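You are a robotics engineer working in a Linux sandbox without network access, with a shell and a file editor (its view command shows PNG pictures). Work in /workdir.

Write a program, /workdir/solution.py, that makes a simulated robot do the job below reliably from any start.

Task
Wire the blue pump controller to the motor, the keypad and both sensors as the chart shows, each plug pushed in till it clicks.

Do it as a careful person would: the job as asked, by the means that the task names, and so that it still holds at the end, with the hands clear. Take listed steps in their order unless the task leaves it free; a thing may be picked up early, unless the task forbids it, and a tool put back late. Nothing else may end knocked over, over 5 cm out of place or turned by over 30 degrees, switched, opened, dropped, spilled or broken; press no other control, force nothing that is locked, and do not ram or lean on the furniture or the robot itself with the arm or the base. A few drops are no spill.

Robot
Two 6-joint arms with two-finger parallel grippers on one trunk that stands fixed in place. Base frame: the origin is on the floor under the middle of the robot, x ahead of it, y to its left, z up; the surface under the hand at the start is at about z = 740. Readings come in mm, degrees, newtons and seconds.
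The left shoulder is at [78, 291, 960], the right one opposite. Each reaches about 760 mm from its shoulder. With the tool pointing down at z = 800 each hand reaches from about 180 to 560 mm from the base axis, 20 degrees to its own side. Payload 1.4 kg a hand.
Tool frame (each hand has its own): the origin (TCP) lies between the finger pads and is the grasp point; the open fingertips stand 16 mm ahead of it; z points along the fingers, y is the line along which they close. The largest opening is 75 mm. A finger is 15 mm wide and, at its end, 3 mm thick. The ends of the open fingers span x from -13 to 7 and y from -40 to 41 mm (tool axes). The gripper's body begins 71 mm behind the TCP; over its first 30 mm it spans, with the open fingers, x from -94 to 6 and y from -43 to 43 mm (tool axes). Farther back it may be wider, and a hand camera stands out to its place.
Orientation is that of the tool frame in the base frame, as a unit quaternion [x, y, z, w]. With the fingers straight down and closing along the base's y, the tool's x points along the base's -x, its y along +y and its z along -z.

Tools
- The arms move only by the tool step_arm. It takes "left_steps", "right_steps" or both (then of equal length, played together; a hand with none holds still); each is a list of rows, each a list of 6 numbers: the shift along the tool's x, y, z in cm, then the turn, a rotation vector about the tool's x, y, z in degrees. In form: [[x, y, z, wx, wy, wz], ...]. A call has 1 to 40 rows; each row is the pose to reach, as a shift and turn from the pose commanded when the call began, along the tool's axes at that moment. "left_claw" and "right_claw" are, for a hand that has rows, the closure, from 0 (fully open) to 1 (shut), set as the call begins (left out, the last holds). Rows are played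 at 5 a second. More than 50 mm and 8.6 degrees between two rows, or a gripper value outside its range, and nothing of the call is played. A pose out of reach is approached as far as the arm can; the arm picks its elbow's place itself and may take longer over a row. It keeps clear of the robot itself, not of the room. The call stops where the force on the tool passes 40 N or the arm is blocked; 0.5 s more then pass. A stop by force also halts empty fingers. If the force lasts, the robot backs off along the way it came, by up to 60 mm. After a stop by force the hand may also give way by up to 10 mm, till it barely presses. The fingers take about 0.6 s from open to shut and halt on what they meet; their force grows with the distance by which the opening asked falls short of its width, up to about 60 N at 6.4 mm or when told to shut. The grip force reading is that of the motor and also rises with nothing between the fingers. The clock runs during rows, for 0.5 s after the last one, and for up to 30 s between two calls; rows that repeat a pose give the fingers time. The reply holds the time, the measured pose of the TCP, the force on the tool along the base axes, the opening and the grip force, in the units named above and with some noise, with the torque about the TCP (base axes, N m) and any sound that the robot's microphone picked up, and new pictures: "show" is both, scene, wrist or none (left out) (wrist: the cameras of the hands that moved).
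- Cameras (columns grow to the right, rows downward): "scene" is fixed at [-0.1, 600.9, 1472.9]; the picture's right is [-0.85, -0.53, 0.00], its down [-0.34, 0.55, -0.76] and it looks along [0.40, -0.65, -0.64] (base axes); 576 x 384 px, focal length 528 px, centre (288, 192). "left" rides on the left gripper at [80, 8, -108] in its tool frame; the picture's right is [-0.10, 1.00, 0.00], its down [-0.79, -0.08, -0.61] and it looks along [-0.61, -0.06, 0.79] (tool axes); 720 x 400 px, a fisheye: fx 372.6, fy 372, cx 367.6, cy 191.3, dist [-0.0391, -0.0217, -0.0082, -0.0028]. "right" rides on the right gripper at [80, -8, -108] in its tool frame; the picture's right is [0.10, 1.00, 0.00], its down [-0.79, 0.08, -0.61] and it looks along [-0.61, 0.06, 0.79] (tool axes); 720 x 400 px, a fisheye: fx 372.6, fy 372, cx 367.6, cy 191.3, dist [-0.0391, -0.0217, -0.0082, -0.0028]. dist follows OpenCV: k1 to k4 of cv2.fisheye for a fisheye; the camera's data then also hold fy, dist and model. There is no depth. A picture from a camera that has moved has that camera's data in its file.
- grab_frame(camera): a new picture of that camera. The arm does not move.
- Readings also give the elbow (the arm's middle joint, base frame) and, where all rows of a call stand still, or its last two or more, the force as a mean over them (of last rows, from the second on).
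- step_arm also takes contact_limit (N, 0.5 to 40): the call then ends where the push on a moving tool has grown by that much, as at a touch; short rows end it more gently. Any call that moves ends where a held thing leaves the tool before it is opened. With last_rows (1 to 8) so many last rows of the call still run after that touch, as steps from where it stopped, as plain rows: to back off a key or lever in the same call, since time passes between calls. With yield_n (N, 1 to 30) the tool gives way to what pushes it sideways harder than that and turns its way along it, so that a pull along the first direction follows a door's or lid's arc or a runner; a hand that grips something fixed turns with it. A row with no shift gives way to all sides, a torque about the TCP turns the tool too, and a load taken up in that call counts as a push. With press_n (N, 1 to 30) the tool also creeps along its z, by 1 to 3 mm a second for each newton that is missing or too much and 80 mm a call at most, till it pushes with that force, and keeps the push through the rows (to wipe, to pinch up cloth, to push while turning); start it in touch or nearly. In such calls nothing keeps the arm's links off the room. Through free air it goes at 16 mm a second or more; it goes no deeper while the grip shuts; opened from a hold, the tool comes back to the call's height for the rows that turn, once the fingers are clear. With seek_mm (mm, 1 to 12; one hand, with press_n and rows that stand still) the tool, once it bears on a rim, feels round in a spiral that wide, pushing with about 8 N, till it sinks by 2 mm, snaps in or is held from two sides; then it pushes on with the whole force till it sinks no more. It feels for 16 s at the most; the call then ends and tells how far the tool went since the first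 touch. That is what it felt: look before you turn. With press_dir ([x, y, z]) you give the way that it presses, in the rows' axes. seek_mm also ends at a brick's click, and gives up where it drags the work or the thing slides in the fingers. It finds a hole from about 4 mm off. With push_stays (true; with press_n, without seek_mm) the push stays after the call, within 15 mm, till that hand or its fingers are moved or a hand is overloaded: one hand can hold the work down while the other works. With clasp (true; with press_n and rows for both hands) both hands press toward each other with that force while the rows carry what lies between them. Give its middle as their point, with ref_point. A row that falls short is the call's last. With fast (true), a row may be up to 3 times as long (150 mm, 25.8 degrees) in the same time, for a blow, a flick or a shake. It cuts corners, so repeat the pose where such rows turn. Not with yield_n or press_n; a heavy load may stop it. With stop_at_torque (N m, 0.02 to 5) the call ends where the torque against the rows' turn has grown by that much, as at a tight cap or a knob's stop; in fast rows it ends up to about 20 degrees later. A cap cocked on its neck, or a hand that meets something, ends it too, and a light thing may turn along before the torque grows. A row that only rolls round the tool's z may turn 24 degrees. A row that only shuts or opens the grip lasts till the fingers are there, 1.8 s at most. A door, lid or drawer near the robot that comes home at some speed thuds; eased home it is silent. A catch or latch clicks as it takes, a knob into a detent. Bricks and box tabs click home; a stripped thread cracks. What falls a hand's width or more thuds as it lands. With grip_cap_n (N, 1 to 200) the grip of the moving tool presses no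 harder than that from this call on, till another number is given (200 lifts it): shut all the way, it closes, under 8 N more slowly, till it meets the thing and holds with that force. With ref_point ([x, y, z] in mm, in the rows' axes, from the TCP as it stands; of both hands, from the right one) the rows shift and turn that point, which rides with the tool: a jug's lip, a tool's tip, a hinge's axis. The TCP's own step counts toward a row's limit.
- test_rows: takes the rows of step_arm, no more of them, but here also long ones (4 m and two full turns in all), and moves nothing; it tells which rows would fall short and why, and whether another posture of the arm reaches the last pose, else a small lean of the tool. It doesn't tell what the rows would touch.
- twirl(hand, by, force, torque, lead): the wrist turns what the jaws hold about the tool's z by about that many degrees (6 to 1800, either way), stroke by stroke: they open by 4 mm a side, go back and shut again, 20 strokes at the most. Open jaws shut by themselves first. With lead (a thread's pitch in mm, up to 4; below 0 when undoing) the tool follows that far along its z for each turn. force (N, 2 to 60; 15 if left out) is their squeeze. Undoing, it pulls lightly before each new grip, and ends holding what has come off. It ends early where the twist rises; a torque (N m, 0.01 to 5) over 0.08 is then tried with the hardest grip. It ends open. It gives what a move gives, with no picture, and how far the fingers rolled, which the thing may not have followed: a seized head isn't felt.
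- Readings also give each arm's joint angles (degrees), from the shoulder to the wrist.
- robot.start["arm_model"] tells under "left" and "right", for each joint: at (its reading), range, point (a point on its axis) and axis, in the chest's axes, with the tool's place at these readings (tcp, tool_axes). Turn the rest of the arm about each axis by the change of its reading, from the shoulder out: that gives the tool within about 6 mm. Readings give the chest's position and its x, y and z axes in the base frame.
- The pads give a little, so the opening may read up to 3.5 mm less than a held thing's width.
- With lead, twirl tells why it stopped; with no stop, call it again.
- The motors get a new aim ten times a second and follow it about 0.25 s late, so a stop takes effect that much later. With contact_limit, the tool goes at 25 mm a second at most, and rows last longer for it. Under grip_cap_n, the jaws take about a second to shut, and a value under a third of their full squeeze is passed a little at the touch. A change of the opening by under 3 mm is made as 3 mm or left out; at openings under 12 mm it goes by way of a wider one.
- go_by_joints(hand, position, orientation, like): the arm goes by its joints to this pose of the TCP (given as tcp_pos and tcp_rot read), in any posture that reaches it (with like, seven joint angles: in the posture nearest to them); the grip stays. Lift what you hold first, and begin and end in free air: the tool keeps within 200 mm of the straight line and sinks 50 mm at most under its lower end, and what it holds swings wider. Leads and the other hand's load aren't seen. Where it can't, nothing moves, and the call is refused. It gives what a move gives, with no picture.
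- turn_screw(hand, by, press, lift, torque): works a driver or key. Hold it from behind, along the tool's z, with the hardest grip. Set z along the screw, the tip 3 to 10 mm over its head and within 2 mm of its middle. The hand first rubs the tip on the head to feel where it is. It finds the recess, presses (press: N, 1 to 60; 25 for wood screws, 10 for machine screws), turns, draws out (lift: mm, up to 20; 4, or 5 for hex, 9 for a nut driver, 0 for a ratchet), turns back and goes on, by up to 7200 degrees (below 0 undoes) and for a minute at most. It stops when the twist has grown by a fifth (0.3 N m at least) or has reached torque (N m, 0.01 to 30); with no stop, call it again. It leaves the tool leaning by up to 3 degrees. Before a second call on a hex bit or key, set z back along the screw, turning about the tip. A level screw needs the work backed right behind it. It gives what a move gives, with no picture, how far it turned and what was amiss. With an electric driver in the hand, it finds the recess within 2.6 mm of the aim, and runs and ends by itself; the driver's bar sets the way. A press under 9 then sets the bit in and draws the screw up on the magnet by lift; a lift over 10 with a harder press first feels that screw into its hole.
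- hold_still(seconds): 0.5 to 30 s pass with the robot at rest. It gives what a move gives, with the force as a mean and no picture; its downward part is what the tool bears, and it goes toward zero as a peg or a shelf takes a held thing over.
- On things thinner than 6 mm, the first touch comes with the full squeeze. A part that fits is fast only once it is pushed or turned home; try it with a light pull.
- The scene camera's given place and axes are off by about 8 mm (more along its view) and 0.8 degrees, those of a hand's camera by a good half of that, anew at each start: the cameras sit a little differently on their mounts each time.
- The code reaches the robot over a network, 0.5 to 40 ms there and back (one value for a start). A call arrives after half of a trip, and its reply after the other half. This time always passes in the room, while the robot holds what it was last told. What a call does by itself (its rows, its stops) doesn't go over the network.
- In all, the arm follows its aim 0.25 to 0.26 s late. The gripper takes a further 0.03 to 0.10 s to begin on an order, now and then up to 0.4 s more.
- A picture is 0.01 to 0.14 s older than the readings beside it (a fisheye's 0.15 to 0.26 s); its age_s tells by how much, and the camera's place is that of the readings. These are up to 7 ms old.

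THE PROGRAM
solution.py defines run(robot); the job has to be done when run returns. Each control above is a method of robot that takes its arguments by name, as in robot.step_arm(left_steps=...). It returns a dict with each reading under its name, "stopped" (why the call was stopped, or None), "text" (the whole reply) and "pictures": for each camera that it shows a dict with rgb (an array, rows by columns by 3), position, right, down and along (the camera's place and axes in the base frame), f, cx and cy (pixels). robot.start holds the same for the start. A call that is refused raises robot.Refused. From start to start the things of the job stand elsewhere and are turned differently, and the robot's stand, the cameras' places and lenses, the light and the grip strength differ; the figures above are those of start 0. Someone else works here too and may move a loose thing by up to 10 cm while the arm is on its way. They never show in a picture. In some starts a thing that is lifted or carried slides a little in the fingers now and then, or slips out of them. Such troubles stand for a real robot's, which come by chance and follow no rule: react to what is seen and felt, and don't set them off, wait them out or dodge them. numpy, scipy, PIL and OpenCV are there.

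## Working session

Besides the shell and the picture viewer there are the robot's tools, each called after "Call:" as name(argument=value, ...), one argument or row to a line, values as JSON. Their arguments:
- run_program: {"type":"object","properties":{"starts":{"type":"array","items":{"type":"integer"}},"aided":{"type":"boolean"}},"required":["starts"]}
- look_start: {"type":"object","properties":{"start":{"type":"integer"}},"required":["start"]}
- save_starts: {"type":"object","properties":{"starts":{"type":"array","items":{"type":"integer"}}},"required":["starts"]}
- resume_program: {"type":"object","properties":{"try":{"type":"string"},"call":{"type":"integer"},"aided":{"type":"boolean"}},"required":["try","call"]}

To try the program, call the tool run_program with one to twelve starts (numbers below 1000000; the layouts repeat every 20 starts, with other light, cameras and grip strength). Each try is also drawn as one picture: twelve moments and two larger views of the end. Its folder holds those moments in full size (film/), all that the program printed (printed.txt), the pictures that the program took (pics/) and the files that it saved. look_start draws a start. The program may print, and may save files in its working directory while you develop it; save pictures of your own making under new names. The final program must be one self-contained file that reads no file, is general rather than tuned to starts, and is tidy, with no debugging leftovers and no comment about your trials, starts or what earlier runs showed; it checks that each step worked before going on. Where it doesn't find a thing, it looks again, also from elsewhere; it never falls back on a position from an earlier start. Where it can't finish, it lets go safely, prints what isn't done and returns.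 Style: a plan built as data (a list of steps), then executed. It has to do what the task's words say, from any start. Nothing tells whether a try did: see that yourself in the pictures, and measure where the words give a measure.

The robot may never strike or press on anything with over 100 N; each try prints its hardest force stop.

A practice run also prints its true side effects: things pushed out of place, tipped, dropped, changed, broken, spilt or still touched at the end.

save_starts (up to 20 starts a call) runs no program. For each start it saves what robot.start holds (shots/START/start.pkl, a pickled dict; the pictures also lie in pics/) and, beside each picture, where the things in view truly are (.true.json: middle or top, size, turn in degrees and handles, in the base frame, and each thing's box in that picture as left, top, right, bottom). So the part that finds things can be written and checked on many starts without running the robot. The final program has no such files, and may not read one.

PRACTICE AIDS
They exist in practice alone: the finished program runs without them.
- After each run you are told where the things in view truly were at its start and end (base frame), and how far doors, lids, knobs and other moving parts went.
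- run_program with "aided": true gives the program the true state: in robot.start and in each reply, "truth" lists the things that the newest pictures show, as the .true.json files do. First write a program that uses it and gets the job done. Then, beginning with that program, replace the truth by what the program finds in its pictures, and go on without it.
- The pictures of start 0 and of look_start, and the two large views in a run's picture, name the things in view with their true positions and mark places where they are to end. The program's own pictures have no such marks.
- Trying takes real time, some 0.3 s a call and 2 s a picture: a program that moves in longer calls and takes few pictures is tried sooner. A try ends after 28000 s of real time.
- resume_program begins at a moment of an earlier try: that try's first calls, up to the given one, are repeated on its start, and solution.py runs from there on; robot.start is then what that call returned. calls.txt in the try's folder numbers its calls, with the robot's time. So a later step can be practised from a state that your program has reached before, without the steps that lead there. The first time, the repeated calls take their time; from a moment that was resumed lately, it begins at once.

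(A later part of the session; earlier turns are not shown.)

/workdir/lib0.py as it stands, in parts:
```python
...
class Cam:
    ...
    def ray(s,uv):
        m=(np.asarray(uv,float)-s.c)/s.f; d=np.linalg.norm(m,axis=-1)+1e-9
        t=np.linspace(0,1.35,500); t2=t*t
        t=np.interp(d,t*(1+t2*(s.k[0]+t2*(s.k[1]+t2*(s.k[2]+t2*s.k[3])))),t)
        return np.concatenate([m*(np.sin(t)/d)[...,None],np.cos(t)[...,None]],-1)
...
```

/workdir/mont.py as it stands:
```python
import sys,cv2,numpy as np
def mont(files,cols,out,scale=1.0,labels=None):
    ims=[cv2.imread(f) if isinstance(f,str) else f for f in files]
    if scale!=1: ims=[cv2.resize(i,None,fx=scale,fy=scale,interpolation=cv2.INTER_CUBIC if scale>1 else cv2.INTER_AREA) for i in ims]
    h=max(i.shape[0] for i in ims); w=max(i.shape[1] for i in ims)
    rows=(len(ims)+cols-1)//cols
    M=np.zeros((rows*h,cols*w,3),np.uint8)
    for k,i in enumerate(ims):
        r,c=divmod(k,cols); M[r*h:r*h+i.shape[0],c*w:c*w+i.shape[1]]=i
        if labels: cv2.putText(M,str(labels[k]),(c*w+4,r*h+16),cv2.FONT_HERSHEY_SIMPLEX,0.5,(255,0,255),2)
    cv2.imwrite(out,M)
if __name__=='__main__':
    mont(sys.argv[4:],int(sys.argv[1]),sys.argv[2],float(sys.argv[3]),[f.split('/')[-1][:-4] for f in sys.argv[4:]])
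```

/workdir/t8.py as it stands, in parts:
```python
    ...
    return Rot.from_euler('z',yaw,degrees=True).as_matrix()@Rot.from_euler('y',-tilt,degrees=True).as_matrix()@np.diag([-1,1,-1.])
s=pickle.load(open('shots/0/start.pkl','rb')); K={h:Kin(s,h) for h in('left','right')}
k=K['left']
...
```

View /workdir/tmp/a.png

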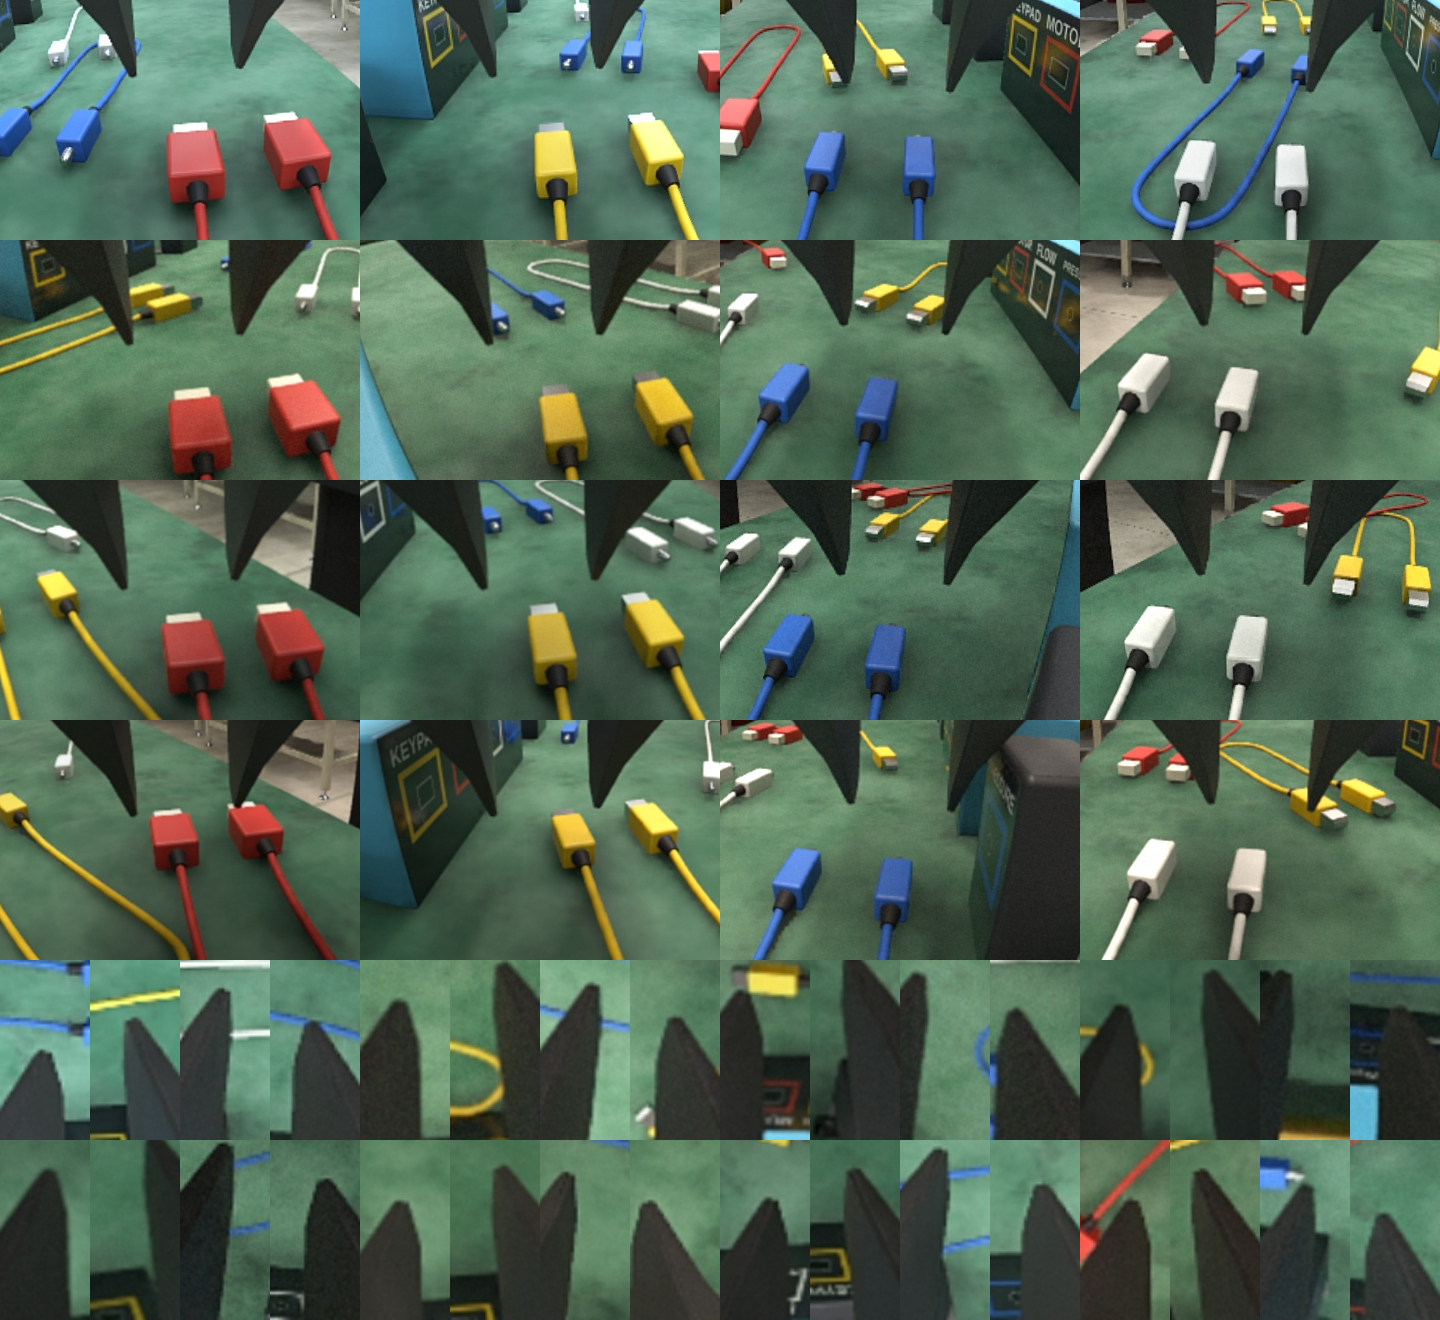

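```bash
cd /workdir; mkdir -p src; cat > src/a_geom.py <<'E'
"""Wires the pump controller to the motor, the keypad and both sensors.

The hand cameras find the sockets and, on the way, calibrate the arms against them. Each plug is
found on the mat, taken from behind with a leaning hand, measured in the grip, lined up with its
socket and pushed in till it clicks.

Lengths are in mm, angles in degrees, forces in N. Poses are 4 x 4 matrices.
"""
from dataclasses import dataclass

import cv2
import numpy as np
from scipy.ndimage import gaussian_filter1d
from scipy.spatial.transform import Rotation


# ---------------------------------------------------------------- geometry

def pose(position=(0, 0, 0), rotation=None):
    T = np.eye(4)
    T[:3, 3] = position
    if rotation is not None:
        T[:3, :3] = rotation
    return T


def inverse(T):
    return pose(-T[:3, :3].T @ T[:3, 3], T[:3, :3].T)


def apply(T, points):
    return np.asarray(points, float) @ T[:3, :3].T + T[:3, 3]


def turn(x=0.0, y=0.0, z=0.0):
    return pose(rotation=cv2.Rodrigues(np.radians([x, y, z]))[0])


def shift(x=0.0, y=0.0, z=0.0):
    return pose((x, y, z))


def from_vector(v):
    """The pose for a shift and a rotation vector."""
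    return shift(*v[:3]) @ turn(*v[3:])


def to_vector(T):
    return np.r_[T[:3, 3], Rotation.from_matrix(T[:3, :3]).as_rotvec(degrees=True)]


def heading(T):
    """The direction of a pose's x axis, seen from above."""
    return float(np.degrees(np.arctan2(T[1, 0], T[0, 0])))


def wrap(angle):
    return (angle + 180) % 360 - 180


def unit(v):
    return v / (np.linalg.norm(v, axis=-1, keepdims=True) + 1e-12)


def solve(residuals, x, mean, information, scale):
    """One robust Gauss-Newton step under a Gaussian prior. Gives the state and its information."""
    r = residuals(x)
    J = np.array([(residuals(x + 1e-3 * e) - r) / 1e-3 for e in np.eye(len(x))]).T
    w = 1 / (1 + (r / scale) ** 2)
    H = information + J.T @ (J * w[:, None])
    return x - np.linalg.solve(H, J.T @ (w * r) + information @ (x - mean)), H


# ---------------------------------------------------------------- pictures

@dataclass
class Outline:
    """Points on a thing's visible lines, in its own frame. Where width is 0 the line is an edge
    whose colour mix rises toward `across`; else it is a bar of that width, bright in the mix."""
    points: np.ndarray
    along: np.ndarray
    across: np.ndarray
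    mix: np.ndarray
    width: np.ndarray

    @staticmethod
    def of(lines):
        """From lines given as (start, end, across, mix, width, number of points)."""
        rows = []
        for a, b, across, mix, width, count in lines:
            a, b = np.array(a, float), np.array(b, float)
            rows += [np.r_[a + (b - a) * s, unit(b - a), across, mix, width]
                     for s in (np.arange(count) + 0.5) / count]
        rows = np.array(rows)
        return Outline(rows[:, :3], rows[:, 3:6], rows[:, 6:9], rows[:, 9:12], rows[:, 12])


@dataclass
class Match:
    """Where an outline's points were found in a picture."""
    points: np.ndarray
    pixels: np.ndarray
    normals: np.ndarray
    share: float

    def errors(self, picture, T):
        return ((picture.project(apply(T, self.points)) - self.pixels) * self.normals).sum(1)


class Picture:
    """A picture of a hand's fisheye camera. Poses passed in are in the camera's frame."""

    def __init__(self, data):
        self.rgb = np.asarray(data["rgb"], np.float32)
        self.focal = np.array([data["f"], data["fy"]])
        self.centre = np.array([data["cx"], data["cy"]])
        self.dist = np.asarray(data["dist"])
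        axes = np.array([data["right"], data["down"], data["along"]]).T
        self.read_pose = pose(data["position"], Rotation.from_matrix(axes).as_matrix())

    def radius(self, angle):
        k, a = self.dist, angle * angle
        return angle * (1 + a * (k[0] + a * (k[1] + a * (k[2] + a * k[3]))))

    def project(self, points):
        r = np.hypot(points[..., 0], points[..., 1]) + 1e-9
        angle = np.minimum(np.arctan2(r, points[..., 2]), 1.3)
        return points[..., :2] * (self.radius(angle) / r)[..., None] * self.focal + self.centre

    def contains(self, pixels, margin=4):
        size = np.array(self.rgb.shape[1::-1])
        return (((pixels > margin) & (pixels < size - margin)).all(-1)
                & (np.linalg.norm(pixels - self.centre, axis=-1) < 345))

    def sample(self, pixels, image=None, method=cv2.INTER_LINEAR):
        flat = np.ascontiguousarray(pixels, np.float32).reshape(len(pixels), -1, 2)
        image = self.rgb if image is None else image
        values = cv2.remap(image, flat, None, method, borderMode=cv2.BORDER_REPLICATE)
        return values.reshape(pixels.shape[:-1] + image.shape[2:])

    def draw(self, outline, T):
        """An outline's pixels, its normals there and the half widths of its bars."""
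        points, R = apply(T, outline.points), T[:3, :3]
        pixels = self.project(points)
        tangent = self.project(points + 0.1 * outline.along @ R.T) - pixels
        normals = unit(tangent[:, ::-1] * [-1, 1])
        scale = ((self.project(points + 0.1 * outline.across @ R.T) - pixels) * normals).sum(1) * 10
        return pixels, normals * np.sign(scale)[:, None], outline.width * abs(scale) / 2

    def search(self, outline, T, span):
        """The shift in pixels, up to span, at which the outline fits best."""
        pixels, normals, half = self.draw(outline, T)
        steps = np.arange(-span, span + 1.0)
        shifts = np.stack(np.meshgrid(steps, steps), -1).reshape(-1, 2)
        smooth = cv2.GaussianBlur(self.rgb, (0, 0), 1.0)

        def value(offset):
            at = (pixels + normals * offset[:, None])[:, None] + shifts
            return (self.sample(at, smooth) * outline.mix[:, None]).sum(-1)

        above, below = value(half + 2), value(-half - 2)
        response = np.where(half[:, None] > 0, value(half * 0) - np.maximum(above, below), above - below)
        score = np.tanh(response[self.contains(pixels)] / 40).sum(0)
        return shifts[np.argmax(score - 0.02 * np.linalg.norm(shifts, axis=1))]

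    def match(self, outline, T, reach, offset=(0, 0)):
        """Finds the outline's lines within reach pixels of where the pose puts them."""
        pixels, normals, half = self.draw(outline, T)
        pixels = pixels + offset
        step, pad = 0.25, np.ceil(min(half.max(), 12) + 4)
        line = np.arange(-reach - pad, reach + pad + 0.01, step)
        profile = self.sample(pixels[:, None] + normals[:, None] * line[:, None], method=cv2.INTER_CUBIC)
        slope = gaussian_filter1d((profile * outline.mix[:, None]).sum(-1), 3.2, order=1) / step
        places = np.arange(-reach, reach + 0.01, step)
        rows = np.arange(len(pixels))

        def slope_at(at):
            index = np.stack(np.broadcast_arrays((at - line[0]) / step, rows[:, None]), -1)
            return np.maximum(self.sample(index, slope.astype(np.float32) * np.float32(1)), -1e9)

        flank = np.where(half > 0, np.maximum(half, 1.2), 0)[:, None]
        rise, fall = slope_at(places - flank), -slope_at(places + flank)
        score = np.where(flank > 0, np.sqrt(rise.clip(0) * fall.clip(0)), rise)
        best = score.argmax(1)
        found = ((score.max(1) > 5) & (best > 0) & (best < len(places) - 1) & self.contains(pixels)
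                 & ((half == 0) | (half > 0.8)))
        best = best.clip(1, len(places) - 2)
        a, b, c = (score[rows, best + i] for i in (-1, 0, 1))
        at = places[best] + step * 0.5 * (a - c) / np.minimum(a - 2 * b + c, -1e-6)
        return Match(outline.points[found], (pixels + normals * at[:, None])[found], normals[found],
                     float((found & (abs(at) < 1)).mean()))
E
sed -i 's/return np.maximum(self.sample(index, slope.astype(np.float32) \* np.float32(1)), -1e9)/return self.sample(index, slope.astype(np.float32))/' src/a_geom.py
cat > t9.py <<'E'
import pickle,sys
exec(open('src/a_geom.py').read())
np.set_printoptions(precision=2,suppress=True,linewidth=170)
from scipy.optimize import least_squares
from mont import mont
def tcp(r,h): return pose(r[h+'_tcp_pos'],Rotation.from_quat(r[h+'_tcp_rot']).as_matrix())
MIX=(-.3,1.2,0)
def fingers(g,op):
    xa,xd,zd,xe,tb,tc,tc2=g; L=[]
    for s in(-1,1):
        P=lambda x,d,z:(x,s*(op/2+d),z)
        L+=[(P(xa,.4,16),P(xa,tb-.4,16),(0,0,1),MIX,0,4),(P(xa,tb,16),P(xa,tc,-14),(0,s,0),MIX,0,16),
            (P(xa,0,16),P(xd,0,zd),(0,-s,0),MIX,0,5),(P(xd,0,zd),P(xe,0,zd-10),(0,-s,0),MIX,0,8)]
    return Outline.of(L)
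groups={}
for i in range(40):
    s=pickle.load(open(f'shots/{i}/start.pkl','rb'))
    for h in('left','right'): groups[i,h]=[(Picture(s['pictures'][h]),s[h+'_opening'],tcp(s,h))]
for st in(0,1,4,13):
    L=pickle.load(open(f'runs/004_start{st}/log.pkl','rb'))
    for i,r in enumerate(L):
        if r['pictures'] and (56<i<67 or i>121): h=r['cmd'][0]; groups[st,h].append((Picture(r['pictures'][h]),r[h+'_opening'],tcp(r,h)))
NOM={h:from_vector(np.mean([to_vector(inverse(g[0][2])@g[0][0].read_pose) for k,g in groups.items() if k[1]==h],0)) for h in('left','right')}
print({h:to_vector(T) for h,T in NOM.items()})
g=np.array([2,-9,15,-18,2.5,14,0.]); X={}
info=np.diag(1/np.r_[[3.]*3,[.4]*3]**2)
for k,G in groups.items():
    p,op,_=G[0]; o=fingers(g,op); x=np.zeros(6); T=lambda x:inverse(NOM[k[1]]@from_vector(x))
    sh=p.search(o,T(x),30)
    for it,reach in enumerate((5,5,4,3,3)):
        m=p.match(o,T(x),reach,sh if it==0 else (0,0))
        for j in range(3): x,_=solve(lambda x:m.errors(p,T(x))/.5,x,0*x,info,100 if it+j==0 else 3)
    X[k]=x
keys=list(groups)
for it in range(6):
    H=np.eye(7)*.05;b=np.zeros(7);rs=[]
    for k in keys:
        T=lambda x:inverse(NOM[k[1]]@from_vector(x)); ms=[]
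        for p,op,_ in groups[k]:
            o=fingers(g,op); m=p.match(o,T(X[k]),3); ix=[int(np.argmin(abs(o.points-a).sum(1))) for a in m.points]; ms.append((p,op,m,ix))
        f=lambda v:np.concatenate([((p.project(apply(T(v[7:]),fingers(v[:7],op).points[ix]))-m.pixels)*m.normals).sum(1)/.5 for p,op,m,ix in ms])
        X[k],_=solve(lambda x:f(np.r_[g,x]),X[k],np.zeros(6),info,2)
        v=np.r_[g,X[k]]; r=f(v); Jm=np.array([(f(v+e*1e-3)-r)/1e-3 for e in np.eye(13)]).T; w=1/(1+r*r/4); rs.append(r)
        A=Jm.T@(Jm*w[:,None]); gg=Jm.T@(w*r); A[7:,7:]+=info; gg[7:]+=info@X[k]; S=A[:7,7:]@np.linalg.inv(A[7:,7:])
        H+=A[:7,:7]-S@A[7:,:7]; b+=gg[:7]-S@gg[7:]
    g=g-np.linalg.solve(H,b); print(g,np.median(abs(np.concatenate(rs)))*.5)
A=np.array([X[k] for k in keys]); print(A.mean(0),A.std(0),abs(A).max(0))
print(sorted([round(groups[k][0][0].match(fingers(g,75.1),inverse(NOM[k[1]]@from_vector(X[k])),3).share,2) for k in keys]))
print({k:X[k] for k in keys if len(groups[k])>1})
ims=[]
for k in keys[:4]:
    p,op,_=groups[k][-1]; u,n,_=p.draw(fingers(g,op),inverse(NOM[k[1]]@from_vector(X[k])))
    im=cv2.resize(p.rgb[130:250,270:460,::-1].astype(np.uint8),None,fx=3.7,fy=3.7,interpolation=cv2.INTER_CUBIC)
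    for a in (u-[270,130]+.5)*3.7-.5: cv2.circle(im,tuple(np.round(a).astype(int)),1,(255,0,255),-1)
    ims.append(im)
mont(ims,2,'tmp/a.png')
E
time python3 t9.py
```

```text
{'left': array([  79.87,    7.78, -107.19,  -28.46,  -31.37,   91.75]), 'right': array([  79.8 ,   -7.85, -106.99,  -30.57,  -27.72,   81.11])}
[  4.79  -5.75  15.68 -15.     2.36  12.13   0.  ] 0.5253357534926079
[  7.26  -4.53  15.98 -14.38   2.1   10.61   0.  ] 0.44186398858764103
[  8.77  -4.16  16.11 -14.49   1.91  10.23   0.  ] 0.39697793795770864
[  9.59  -4.26  16.19 -14.54   1.62  10.37   0.  ] 0.3668257819499125
[  9.82  -4.47  16.39 -14.44   1.63  10.77   0.  ] 0.3396262533799091
[  9.74  -4.66  16.29 -14.42   1.75  11.14   0.  ] 0.3253851670416248
[-0.05  0.38 -0.07  0.07  0.01 -0.02] [2.71 2.64 4.28 0.2  0.2  0.39] [ 7.15  6.72 12.03  0.58  0.6   1.4 ]
[0.06, 0.11, 0.11, 0.17, 0.17, 0.18, 0.18, 0.18, 0.2, 0.2, 0.2, 0.21, 0.21, 0.21, 0.21, 0.21, 0.21, 0.21, 0.21, 0.21, 0.23, 0.23, 0.23, 0.23, 0.24, 0.24, 0.24, 0.26, 0.26, 0.26, 0.26, 0.26, 0.26, 0.27, 0.27, 0.29, 0.29, 0.29, 0.29, 0.29, 0.3, 0.3, 0.3, 0.32, 0.33, 0.33, 0.33, 0.33, 0.33, 0.33, 0.33, 0.33, 0.33, 0.35, 0.35, 0.35, 0.35, 0.36, 0.36, 0.36, 0.36, 0.36, 0.36, 0.36, 0.36, 0.36, 0.38, 0.38, 0.38, 0.39, 0.39, 0.41, 0.41, 0.41, 0.42, 0.44, 0.44, 0.48, 0.53, 0.56]
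{(0, 'left'): array([ 1.09, -4.55,  2.31,  0.48,  0.15,  0.06]), (0, 'right'): array([-1.6 ,  1.62, -2.12,  0.04,  0.11, -0.52]), (1, 'left'): array([ 2.9 ,  3.28,  1.64,  0.13, -0.49, -0.08]), (1, 'right'): array([-2.45, -1.59, -5.58,  0.45,  0.09,  0.27]), (4, 'left'): array([-0.02,  3.33,  6.64, -0.43, -0.34, -0.3 ]), (4, 'right'): array([-2.36,  5.23,  2.4 ,  0.22, -0.14, -0.03]), (13, 'left'): array([-0.02,  0.4 , -0.38,  0.07,  0.44, -0.61]), (13, 'right'): array([ 1.11,  2.27, -3.46,  0.58, -0.49,  0.04])}
real	0m33.919s
user	0m32.840s
sys	0m1.538s
```

View /workdir/tmp/a.png

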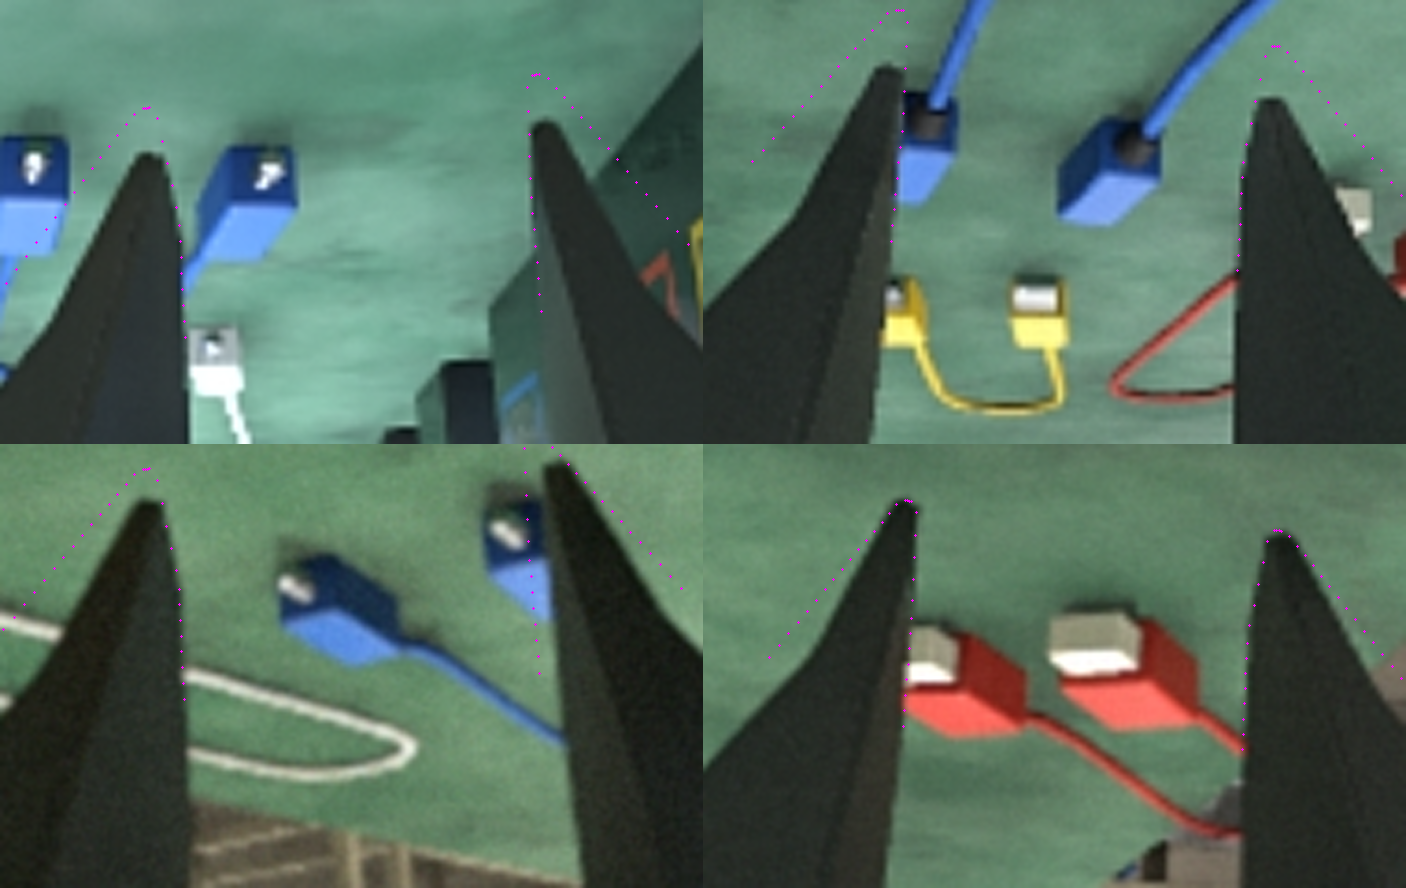

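```bash
cd /workdir; cat > t10.py <<'E'
src=open('t9.py').read(); exec(src[:src.index('g=np.array([2')])
from lib0 import Cam
from scipy.ndimage import map_coordinates
# average silhouette, aligned on the tip
def tip(p,u0):
    G=cv2.GaussianBlur((p.rgb*[-.3,1.2,0]).sum(-1),(0,0),.7); x0,y0=int(u0[0])-30,int(u0[1])-32
    W=G[y0:y0+80,x0:x0+60]; bg=np.median(W[:12]); fg=np.percentile(W,8); m=(W<(bg+fg)/2).astype(np.uint8)
    n,lab,st,_=cv2.connectedComponentsWithStats(m); k=1+np.argmax(st[1:,4]); ys,xs=np.nonzero(lab==k); top=ys.min()
    if top<3: return None
    cx=xs[ys<=top+2].mean(); rows=[]
    th=(bg+fg)/2
    col=map_coordinates(G,[y0+top+np.arange(-3,4,.1),np.full(70,x0+cx)],order=1); ty=y0+top-3+.1*np.argmax(col<th)
    for d in(2,4,7,10,14,18,22,26,30,35,40):
        xx=x0+cx+np.arange(-45,45,.1); r=map_coordinates(G,[np.full(len(xx),ty+d),xx],order=1)>th; c=450
        rows.append((xx[c-np.argmax(r[:c][::-1])]-x0-cx,xx[c+np.argmax(r[c:])]-x0-cx))
    return np.array([x0+cx,ty]),np.array(rows)
for h in('left','right'):
    for s in(-1,1):
        R=[]
        for k,G in groups.items():
            if k[1]!=h: continue
            p,op,_=G[0]; t=tip(p,p.project(apply(inverse(NOM[h]),[2,s*39.5,16])))
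            if t: R.append(t)
        u=np.median([r[0] for r in R],0); rows=np.median([r[1] for r in R],0)
        c=Cam(pickle.load(open('shots/0/start.pkl','rb'))['pictures'][h])
        def bp(uv,ax,val):
            d=c.ray(uv)@NOM[h][:3,:3].T; o=NOM[h][:3,3]; return o+d*((val-o[ax])/d[...,ax])[...,None]
        tp=bp(u,2,16); print(h,s,len(R),u,np.std([r[0] for r in R],0),'tip',tp)
        ds=np.array((2,4,7,10,14,18,22,26,30,35,40))
        out=bp(u+np.c_[rows[:,0 if s<0 else 1],ds],0,tp[0]); inn=bp(u+np.c_[rows[:,1 if s<0 else 0],ds],2,15)
        print('  outer',np.c_[abs(out[:,1])-abs(tp[1]),out[:,2]].T.round(1).tolist()); print('  inner',np.c_[inn[:,0],abs(inn[:,1])-abs(tp[1])].T.round(1).tolist())
E
python3 t10.py
```

```text
{'left': array([  79.87,    7.78, -107.19,  -28.46,  -31.37,   91.75]), 'right': array([  79.8 ,   -7.85, -106.99,  -30.57,  -27.72,   81.11])}
left -1 39 [268.76 156.7 ] [9.47 8.16] tip [  6.29 -39.25  16.  ]
  outer [[1.4, 1.7, 2.0, 2.4, 2.9, 3.3, 3.8, 4.4, 4.5, 5.0, 5.5], [14.8, 13.4, 11.3, 9.2, 6.6, 4.0, 1.5, -1.0, -3.4, -6.3, -9.1]]
  inner [[5.7, 4.8, 3.3, 1.9, -0.1, -2.1, -4.1, -6.2, -8.2, -10.8, -13.5], [-1.9, -2.0, -1.9, -1.9, -1.9, -1.9, -1.7, -1.3, -0.8, -0.2, 0.5]]
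left 1 39 [466.  141.7] [6.98 8.41] tip [ 5.62 39.17 16.  ]
  outer [[1.2, 1.5, 1.9, 2.3, 2.9, 3.4, 3.9, 4.4, 4.9, 5.5, 6.2], [14.3, 12.8, 10.5, 8.3, 5.4, 2.6, -0.1, -2.7, -5.2, -8.3, -11.2]]
  inner [[5.4, 4.5, 3.1, 1.8, -0.1, -2.0, -4.0, -5.9, -7.9, -10.5, -13.1], [-1.8, -2.0, -1.9, -2.0, -2.0, -2.1, -2.0, -1.9, -1.5, -1.2, -0.9]]
right -1 40 [271.3 143.8] [8.5  7.17] tip [  4.8  -38.34  16.  ]
  outer [[1.1, 1.4, 1.8, 2.2, 2.7, 3.2, 3.6, 4.2, 4.7, 5.2, 5.9], [14.3, 12.8, 10.5, 8.3, 5.5, 2.8, 0.1, -2.5, -5.0, -8.1, -11.0]]
  inner [[4.6, 3.7, 2.3, 0.9, -1.0, -2.9, -4.8, -6.8, -8.8, -11.4, -14.0], [-1.8, -2.0, -2.0, -2.0, -2.1, -2.1, -2.0, -1.9, -1.6, -1.2, -0.9]]
right 1 40 [467.44 158.5 ] [9.08 6.83] tip [ 5.57 39.76 16.  ]
  outer [[1.4, 1.8, 2.1, 2.4, 2.9, 3.4, 3.8, 4.1, 4.4, 4.9, 5.5], [14.8, 13.4, 11.3, 9.2, 6.6, 4.0, 1.5, -1.0, -3.4, -6.3, -9.1]]
  inner [[5.1, 4.1, 2.6, 1.1, -0.9, -2.9, -4.9, -7.0, -9.0, -11.6, -14.4], [-1.8, -1.9, -1.9, -1.9, -1.9, -1.9, -1.7, -1.4, -0.9, -0.2, 0.2]]
```

```bash
cd /workdir; cat > t10.py <<'E'
src=open('t9.py').read(); exec(src[:src.index('g=np.array([2')])
def fingers(g,op):
    xa,di,zd,xe,tb,tc,_=g; L=[]
    for s in(-1,1):
        P=lambda x,d,z:(x,s*(op/2+d),z)
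        L+=[(P(xa,.7,16),P(xa,2.5,16),(0,0,1),MIX,0,5),(P(xa,tb,14),P(xa,tc,-8),(0,s,0),MIX,0,14),
            (P(xa-1,di,15.5),P(-4,di,zd),(0,-s,0),MIX,0,7),(P(-6,di,14),P(xe,di,4),(0,-s,0),MIX,0,7)]
    return Outline.of(L)
g=np.array([5.6,-.3,15.5,-15,3.0,6.9,0.]); X={}
info=np.diag(1/np.r_[[3.]*3,[.3]*3]**2)
for k in groups: groups[k]=groups[k][:1]
keys=list(groups)
def init():
  for k,G in groups.items():
    p,op,_=G[0]; o=fingers(g,op); x=np.zeros(6); T=lambda x:inverse(NOM[k[1]]@from_vector(x))
    best=None
    for dz in(-8,-4,0,4,8):
      x=np.array([0,0,dz,0,0,0.]); sh=p.search(o,T(x),30)
      for it,reach in enumerate((4,4,3,3)):
        m=p.match(o,T(x),reach,sh if it==0 else (0,0))
        for j in range(2): x,_=solve(lambda x:m.errors(p,T(x))/.5,x,0*x,info,100 if it+j==0 else 3)
      if best is None or m.share>best[0]: best=(m.share,x)
    X[k]=best[1]
init()
for it in range(4):
    H=np.eye(7)*.5;b=np.zeros(7);rs=[]
    for k in keys:
        T=lambda x:inverse(NOM[k[1]]@from_vector(x)); ms=[]
        for p,op,_ in groups[k]:
            o=fingers(g,op); m=p.match(o,T(X[k]),3); ix=[int(np.argmin(abs(o.points-a).sum(1))) for a in m.points]; ms.append((p,op,m,ix))
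        f=lambda v:np.concatenate([((p.project(apply(T(v[7:]),fingers(v[:7],op).points[ix]))-m.pixels)*m.normals).sum(1)/.5 for p,op,m,ix in ms])
        X[k],_=solve(lambda x:f(np.r_[g,x]),X[k],np.zeros(6),info,2)
        v=np.r_[g,X[k]]; r=f(v); Jm=np.array([(f(v+e*1e-3)-r)/1e-3 for e in np.eye(13)]).T; w=1/(1+r*r/4); rs.append(r)
        A=Jm.T@(Jm*w[:,None]); gg=Jm.T@(w*r); A[7:,7:]+=info; gg[7:]+=info@X[k]; S=A[:7,7:]@np.linalg.inv(A[7:,7:])
        H+=A[:7,:7]-S@A[7:,:7]; b+=gg[:7]-S@gg[7:]
    g=g-np.linalg.solve(H,b); print(g,np.median(abs(np.concatenate(rs)))*.5)
A=np.array([X[k] for k in keys]); print(A.mean(0),A.std(0),abs(A).max(0))
print(sorted([round(groups[k][0][0].match(fingers(g,75.1),inverse(NOM[k[1]]@from_vector(X[k])),3).share,2) for k in keys]))
for k in keys:
    if k[0] in(0,1,4,13): print(k,X[k])
E
time python3 t10.py
```

```text
{'left': array([  79.87,    7.78, -107.19,  -28.46,  -31.37,   91.75]), 'right': array([  79.8 ,   -7.85, -106.99,  -30.57,  -27.72,   81.11])}
[  6.13  -0.05  15.7  -15.03   3.19   7.06   0.  ] 0.13273875882767888
[  6.22  -0.04  15.77 -15.02   3.17   7.05   0.  ] 0.15514220426606723
[  6.18  -0.05  15.73 -15.02   3.19   7.06   0.  ] 0.13560567985297267
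[  6.16  -0.06  15.71 -15.02   3.19   7.05   0.  ] 0.13503160712360018
[-0.32 -0.21  0.23  0.01  0.07  0.06] [2.89 2.7  5.26 0.15 0.15 0.29] [ 7.9   6.42 13.    0.45  0.51  0.9 ]
[0.47, 0.5, 0.53, 0.53, 0.58, 0.58, 0.65, 0.67, 0.7, 0.71, 0.71, 0.73, 0.73, 0.74, 0.77, 0.77, 0.79, 0.79, 0.8, 0.8, 0.82, 0.83, 0.83, 0.83, 0.85, 0.88, 0.88, 0.88, 0.88, 0.88, 0.89, 0.89, 0.92, 0.92, 0.94, 0.94, 0.94, 0.94, 0.95, 0.95, 0.95, 0.95, 0.95, 0.95, 0.95, 0.95, 0.97, 0.97, 0.97, 0.97, 0.97, 0.97, 0.97, 0.97, 0.97, 0.97, 0.97, 0.98, 0.98, 0.98, 0.98, 0.98, 0.98, 0.98, 0.98, 0.98, 1.0, 1.0, 1.0, 1.0, 1.0, 1.0, 1.0, 1.0, 1.0, 1.0, 1.0, 1.0, 1.0, 1.0]
(0, 'left') [ 1.54 -6.42  1.03  0.32 -0.09 -0.14]
(0, 'right') [-1.63 -1.09 -3.52 -0.07  0.2   0.09]
(1, 'left') [ 0.68  1.77  6.99 -0.25 -0.07  0.32]
(1, 'right') [-3.24 -0.56 -5.96 -0.29  0.29 -0.05]
(4, 'left') [-1.33  3.74  7.69 -0.14 -0.01 -0.06]
(4, 'right') [-2.93  3.42  1.32  0.03  0.14 -0.14]
(13, 'left') [ 1.08  0.74 -1.58  0.08  0.01 -0.14]
(13, 'right') [-0.08 -0.99 -4.61 -0.04 -0.02  0.33]
real	0m38.463s
user	0m39.995s
sys	0m0.940s
```

```bash
cd /workdir; cat > src/b_things.py <<'E'


# ---------------------------------------------------------------- the equipment

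TABLE = 740.0
SOCKET_HEIGHT = 43.5
PLUG_LENGTH = 30.0              # of a plug's body, without nose and sleeve
SLEEVE_LENGTH = 12.0
CORNER = 1.5                    # radius of a plug's edges


@dataclass(frozen=True)
class Lead:
    width: float
    height: float
    nose: float
    keyed: bool
    plug_mix: tuple
    frame_mix: tuple


LEADS = {
    "red": Lead(22, 16, 12, True, (1, -0.8, -0.2), (1, -0.5, -0.3)),
    "yellow": Lead(16, 14, 13, True, (1, 0, -1), (0.6, 0.5, -0.6)),
    "blue": Lead(14, 14, 10, False, (-0.3, -0.9, 1.2), (-0.5, -0.2, 1)),
    "white": Lead(14, 14, 10, False, (0.6, -0.2, 0.4), (0.33, 0.33, 0.33)),
}


@dataclass(frozen=True)
class Device:
    sockets: dict               # colour of a socket's frame: its place to the left of the middle
    frame: tuple                # half width and half height of the frames
    foot: float                 # half length of the straight part of the lower front edge


DEVICES = {
    "controller": Device({"yellow": 72, "red": 24, "white": -24, "blue": -72}, (16.5, 13.5), 92),
    "motor": Device({"red": 0}, (16.1, 13.1), 20),
    "keypad": Device({"yellow": 0}, (16.4, 13.3), 26),
    "pressure sensor": Device({"blue": 0}, (15.8, 12.8), 18),
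    "flow sensor": Device({"white": 0}, (15.8, 12.8), 18),
}
FRAME_BAR = 3.0
CONTROLLER_TOP = 31.6           # above the sockets
MAT_MIX = (-0.3, 1.1, 0)


def device_outline(name):
    """A device's front; x points into it, and the origin is level with its sockets."""
    device = DEVICES[name]
    (w, h), foot = device.frame, device.foot
    lines = [((0, -foot, -SOCKET_HEIGHT), (0, foot, -SOCKET_HEIGHT), (0, 0, -1), MAT_MIX, 0, int(foot / 2.5))]
    if name == "controller":
        lines.append(((0, -foot, CONTROLLER_TOP), (0, foot, CONTROLLER_TOP), (0, 0, 1), (0, 0.5, 0.5), 0, 30))
    for colour, y in device.sockets.items():
        mix = LEADS[colour].frame_mix
        for s in (-1, 1):
            lines.append(((0, y - w + 2.5, s * h), (0, y + w - 2.5, s * h), (0, 0, 1), mix, FRAME_BAR, 12))
            lines.append(((0, y + s * w, 2.5 - h), (0, y + s * w, h - 2.5), (0, 1, 0), mix, FRAME_BAR, 10))
    return Outline.of(lines)


def finger_outline(opening):
    """The ends of both fingers as the hand's camera sees them, in the tool's frame."""
    lines = []
    for s in (-1, 1):
        for a, b, across, count in (((6.15, 0.7, 16), (6.15, 2.5, 16), (0, 0, 1), 5),
                                    ((6.15, 3.2, 14), (6.15, 7.05, -8), (0, s, 0), 14),
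                                    ((5.15, 0, 15.5), (-4, 0, 15.7), (0, -s, 0), 7),
                                    ((-6, 0, 14), (-15, 0, 4), (0, -s, 0), 7)):
            a, b = ((x, s * (opening / 2 + y), z) for x, y, z in (a, b))
            lines.append((a, b, across, MAT_MIX, 0, count))
    return Outline.of(lines)


def plug_corners(colour, inset=0.0):
    lead = LEADS[colour]
    half = np.array([PLUG_LENGTH, lead.width, lead.height]) / 2 - inset
    return np.array([(x, y, z) for x in (-1, 1) for y in (-1, 1) for z in (-1, 1)]) * half


def plug_outline(colour, T):
    """The rim of a plug's body as the camera sees it at the pose T; x points to the nose."""
    eye = inverse(T)[:3, 3]
    corners = plug_corners(colour, CORNER)
    lines = []
    for i, j in ((i, i + bit) for i in range(8) for bit in (1, 2, 4) if not i & bit):
        a, b = corners[i], corners[j]
        out = unit(np.cross(a - eye, b - eye))
        out *= np.sign(out @ a)
        if ((corners - a) @ out).max() < 1e-6:
            seen = np.linalg.norm(np.cross(b - a, unit(a - eye)))
            lines.append((a + CORNER * out, b + CORNER * out, -out, LEADS[colour].plug_mix, 0, max(2, int(seen))))
    return Outline.of(lines)


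def colourfulness(rgb):
    """How much of each lead's colour the pixels hold."""
    r, g, b = np.moveaxis(rgb, -1, 0)
    low, high = rgb.min(-1), rgb.max(-1)
    return {"red": r - np.maximum(g, b), "yellow": np.minimum(r, g) - b,
            "blue": b - np.maximum(r, 0.8 * g), "white": 1.5 * low - 0.5 * high}


def colour_masks(rgb):
    """The pixels that have each lead's colour, and those of the black sleeves, judged against the mat."""
    rgb = cv2.GaussianBlur(rgb, (0, 0), 0.8)
    r, g, b = np.moveaxis(rgb, -1, 0)
    green = (g > 1.15 * r) & (g > 1.05 * b) & (g > 40)
    mat = np.median(g[green]) if green.any() else 120.0
    low, high = rgb.min(-1), rgb.max(-1)
    return {"red": (r > 1.55 * g) & (r > 1.5 * b) & (r > 0.4 * mat),
            "yellow": (np.minimum(r, g) > 1.4 * b) & (g > 0.66 * r) & (r > 0.9 * g) & (r > 0.7 * mat),
            "blue": (b > 1.28 * g) & (b > 1.5 * r) & (b > 0.45 * mat),
            "white": (low > 0.8 * high) & (low > 0.95 * mat),
            "black": (high < 0.62 * mat) & (g < 1.2 * r + 4)}


def find_frames(picture, camera):
    """The coloured frames of the sockets in a picture, as (colour, place)."""
    ty, tz = np.meshgrid(np.arange(-24.0, 25), np.arange(-19.0, 20))
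    templates = [np.clip(2 - abs(np.maximum(abs(ty) - 16.3, abs(tz - slope * ty) - 13.3)), 0, 1).astype(np.float32)
                 for slope in (-0.1, 0, 0.1)]
    y, z = np.meshgrid(camera[1, 3] - np.arange(-330.0, 330), TABLE + SOCKET_HEIGHT - np.arange(-55.0, 55))
    hits = []
    for x in camera[0, 3] + np.geomspace(130, 400, 26):
        wall = np.stack([np.full_like(y, x), y, z], -1)
        front = picture.sample(picture.project(apply(inverse(camera), wall)))
        for colour, amount in colourfulness(front).items():
            for template in templates:
                likeness = cv2.matchTemplate(amount, template, cv2.TM_CCOEFF_NORMED)
                plain = template - template.mean()
                likeness[cv2.matchTemplate(amount, plain / (plain ** 2).sum(), cv2.TM_CCORR) < 20] = 0
                peaks = (likeness > 0.68) & (likeness == cv2.dilate(likeness, np.ones((15, 15))))
                hits += [(likeness[i, j], colour, wall[i + 19, j + 24]) for i, j in zip(*np.nonzero(peaks))]
    frames = []
    for _, colour, place in sorted(hits, key=lambda hit: -hit[0]):
        way = unit(place - camera[:3, 3])
        if all(np.linalg.norm(way - unit(other - camera[:3, 3])) > 0.05 for _, other in frames):
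            frames.append((colour, place))
    return frames


def fit_plug(picture, colour, parent, guess, spread, span):
    """Fits a plug's body to a picture. `parent` is the pose, seen from the camera, of the frame that
    the guess is given in; `spread` tells how far the guess may be off, in the plug's axes.
    Gives the plug's pose in that frame and the share of its rim that was found there."""
    def seen(x):
        return parent @ guess @ from_vector(x)

    x, information = np.zeros(6), np.diag(1 / np.square(spread, dtype=float))
    offset = picture.search(plug_outline(colour, seen(x)), seen(x), span)
    for turn_number, reach in enumerate((5, 4, 3, 2, 2)):
        first = turn_number == 0
        match = picture.match(plug_outline(colour, seen(x)), seen(x), reach, offset * first)
        if len(match.points) < 8:
            return guess, 0.0
        for scale in (100 if first else 4, 2):
            x, _ = solve(lambda v: match.errors(picture, seen(v)) / 0.7, x, np.zeros(6), information, scale)
    return guess @ from_vector(x), picture.match(plug_outline(colour, seen(x)), seen(x), 2).share


def plug_likeness(picture, masks, colour, T):
    """How well the colours in and around a plug at the pose T, seen from the camera, bear it out."""
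    def share(mask, pixels):
        return float(picture.sample(pixels, mask.astype(np.float32)).mean())

    rim, inward, _ = picture.draw(plug_outline(colour, T), T)
    scale = picture.focal[0] / np.linalg.norm(T[:3, 3])
    inside, outside = (share(masks[colour], rim + inward * max(1.5, scale * 1.5) * s) for s in (1, -1))
    axis = np.outer(np.linspace(0, 1, 6), (1, 0, 0))
    rear = axis * -5 - (PLUG_LENGTH / 2 + 5, 0, 0)
    tail = axis * -8 - (PLUG_LENGTH / 2 + SLEEVE_LENGTH + 3, 0, 0)
    cord = cv2.dilate(masks[colour].astype(np.uint8), np.ones((3, 3)))
    return inside - outside, (share(masks["black"], picture.project(apply(T, rear)))
                              + share(cord, picture.project(apply(T, tail)))) / 2


@dataclass
class Plug:
    """A plug that lies on the mat."""
    colour: str
    pose: np.ndarray
    score: float

    @property
    def place(self):
        return self.pose[:3, 3]

    @property
    def on_edge(self):
        return abs(self.pose[2, 2]) < 0.7


def lying_pose(colour, place, yaw, on_edge):
    lead = LEADS[colour]
    z = TABLE + (lead.width if on_edge else lead.height) / 2
    return shift(place[0], place[1], z) @ turn(z=yaw) @ turn(x=90 * on_edge)


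def find_plugs(picture, camera, colour):
    """The plugs of one colour that a picture shows on the mat, the surest first."""
    lead, view = LEADS[colour], inverse(camera)
    masks = colour_masks(picture.rgb)
    x, y = np.meshgrid(np.arange(120.0, 640), np.arange(-560.0, 560))
    mat = np.stack([x, y, np.full_like(x, TABLE + lead.height / 2)], -1)
    pixels = picture.project(apply(view, mat))
    plan = (picture.sample(pixels, masks[colour].astype(np.float32)) > 0.5) & picture.contains(pixels)
    plan &= np.linalg.norm(mat - camera[:3, 3], axis=-1) < 2.6 * (camera[2, 3] - TABLE) + 60
    bodies = cv2.morphologyEx(plan.astype(np.uint8), cv2.MORPH_OPEN, cv2.getStructuringElement(cv2.MORPH_ELLIPSE, (10, 10)))
    count, labels, stats, _ = cv2.connectedComponentsWithStats(bodies)
    plugs = []
    for label in range(1, count):
        if not 200 < stats[label, cv2.CC_STAT_AREA] < 5000:
            continue
        blob = mat[labels == label]
        seeds = [blob.mean(0)]
        if len(blob) > 1.7 * PLUG_LENGTH * lead.width:
            axes = np.linalg.svd(blob - seeds[0], full_matrices=False)[2]
            seeds += [blob[(blob - seeds[0]) @ axis * s > 0].mean(0) for axis in axes[:2] for s in (-1, 1)]
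        for seed in seeds:
            def merit(yaw):
                return sum(plug_likeness(picture, masks, colour, view @ lying_pose(colour, seed, yaw, False)))

            yaw = max(range(0, 360, 10), key=merit)
            if merit(yaw) < 0.7:
                continue
            for on_edge in {False, lead.keyed}:
                T, share = fit_plug(picture, colour, view, lying_pose(colour, seed, yaw, on_edge),
                                    (6, 1, 6, 2, 10, 2) if on_edge else (6, 6, 1, 2, 2, 10), 3)
                body, tail = plug_likeness(picture, masks, colour, view @ T)
                if share > 0.5 and body > 0.55 and tail > 0.35:
                    plugs.append(Plug(colour, T, share + body + 0.5 * tail - 0.1 * on_edge))
    return distinct(plugs)


def distinct(plugs):
    kept = []
    for plug in sorted(plugs, key=lambda p: -p.score):
        if all(np.linalg.norm(plug.place - other.place) > 13 for other in kept):
            kept.append(plug)
    return kept
E
cat > t11.py <<'E'
import pickle,json,time
exec(open('src/a_geom.py').read()+open('src/b_things.py').read())
np.set_printoptions(precision=1,suppress=True,linewidth=170)
tot=0;miss=0
for i in range(0,40,1):
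    s=pickle.load(open(f'shots/{i}/start.pkl','rb'))
    for h in('left','right'):
        if (i+(h=='left'))%2: continue
        p=Picture(s['pictures'][h]); T=[t for t in json.load(open(f'shots/{i}/pics/000_{h}.true.json'))['things'] if 'box' in t]
        t0=time.time(); out=[]
        for c in LEADS:
            P=find_plugs(p,p.read_pose,c); TT=[t for t in T if t['name']==c+' plug']; used=set()
            for pl in P:
                u=p.project(apply(inverse(p.read_pose),pl.place))
                m=[k for k,t in enumerate(TT) if t['box'][0]<u[0]<t['box'][2] and t['box'][1]<u[1]<t['box'][3]]
                if m:
                    used.add(m[0]); e=wrap(heading(pl.pose)-TT[m[0]]['yaw']-90)
                    if abs(e)>12 or pl.on_edge: out.append(f'{c} yaw{e:.0f} edge{pl.on_edge} {pl.score:.2f}@{u}')
                else: out.append(f'FALSE {c} {u} {pl.place} {pl.score:.2f}')
            for k,t in enumerate(TT):
                b=t['box']
                if b[3]<150 and b[1]>6 and b[0]>60 and b[2]<660:
                    tot+=1
                    if k not in used: miss+=1; out.append(f'MISS {c} {b}')
        if out: print(i,h,round(time.time()-t0,1),*out)
print(tot,miss)
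E
time python3 t11.py
```

```text
5 left 2.9 red yaw1 edgeTrue 2.17@[376.2  59.5] red yaw0 edgeTrue 2.01@[364.2  21. ] MISS white [224, 28, 277, 51]
6 right 3.2 FALSE white [591.2 272.1] [646.1 318.8 748.3] 1.43
8 right 4.4 FALSE yellow [350.6 244.8] [ 604.  -223.6  745.6] 1.40
9 left 2.5 FALSE yellow [114.1 264.1] [ 605.5 -247.4  747.4] 1.70 FALSE yellow [139.3 268.3] [ 613.8 -183.4  746.8] 1.52 MISS white [151, 37, 196, 71]
10 right 5.6 FALSE yellow [320.6 259.9] [ 608.4 -202.4  746.2] 1.56
11 left 4.6 red yaw0 edgeTrue 2.07@[414.1  50.9]
12 right 6.2 red yaw-95 edgeFalse 1.58@[626.8 105.5] FALSE yellow [301.3 278.3] [ 639.7 -119.9  746.9] 1.45 MISS white [385, 85, 438, 103]
13 left 4.9 MISS white [172, 121, 213, 141]
15 left 6.7 MISS white [179, 56, 228, 83]
18 right 8.7 FALSE white [635.  283.2] [640.2 519.1 746.3] 1.60 MISS white [306, 83, 358, 103]
19 left 5.0 FALSE white [380.8 273.6] [609.3  34.3 748.2] 1.59 MISS white [159, 99, 197, 120]
22 right 7.3 blue yaw-176 edgeFalse 1.38@[461.  188.6]
23 left 7.6 FALSE yellow [ 51.4 265.8] [ 609.3 -313.5  746.3] 1.50
24 right 4.8 FALSE yellow [317.3 230.3] [ 622.  -272.4  746.1] 1.57
26 right 5.3 FALSE yellow [377.9 265.2] [638.9 -66.4 747.2] 1.52
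27 left 9.0 FALSE yellow [ 87.7 260.6] [ 628.8 -473.3  746.7] 1.53 FALSE white [475.5 255.7] [642.2 239.4 747.6] 1.58
28 right 9.8 FALSE yellow [380.3 260.4] [ 609.9 -205.6  747.9] 1.32 FALSE white [639.2 267.6] [632.2 322.4 747.2] 1.50
29 left 4.4 FALSE yellow [121.  265.4] [ 632.1 -257.   749.5] 1.34
30 right 8.5 FALSE white [338.2 250.1] [ 588.7 -165.9  747. ] 1.42
31 left 3.8 blue yaw-178 edgeFalse 1.48@[244.5 188.1]
32 right 6.5 FALSE yellow [326.  283.6] [633.3 -92.7 747.9] 1.21
33 left 7.0 MISS white [159, 126, 200, 146]
34 right 6.8 FALSE blue [395.1 262.2] [582.3  44.6 746.5] 1.55
35 left 5.2 MISS white [171, 103, 215, 127]
36 right 5.8 MISS white [324, 57, 377, 78]
38 right 7.6 MISS white [320, 119, 364, 136]
39 left 4.7 FALSE yellow [123.  265.1] [ 572.9 -418.2  746.8] 1.54 FALSE white [478.6 275.9] [638.7 188.3 747.5] 1.93
164 11
real	3m49.183s
user	3m47.726s
sys	0m2.260s
```

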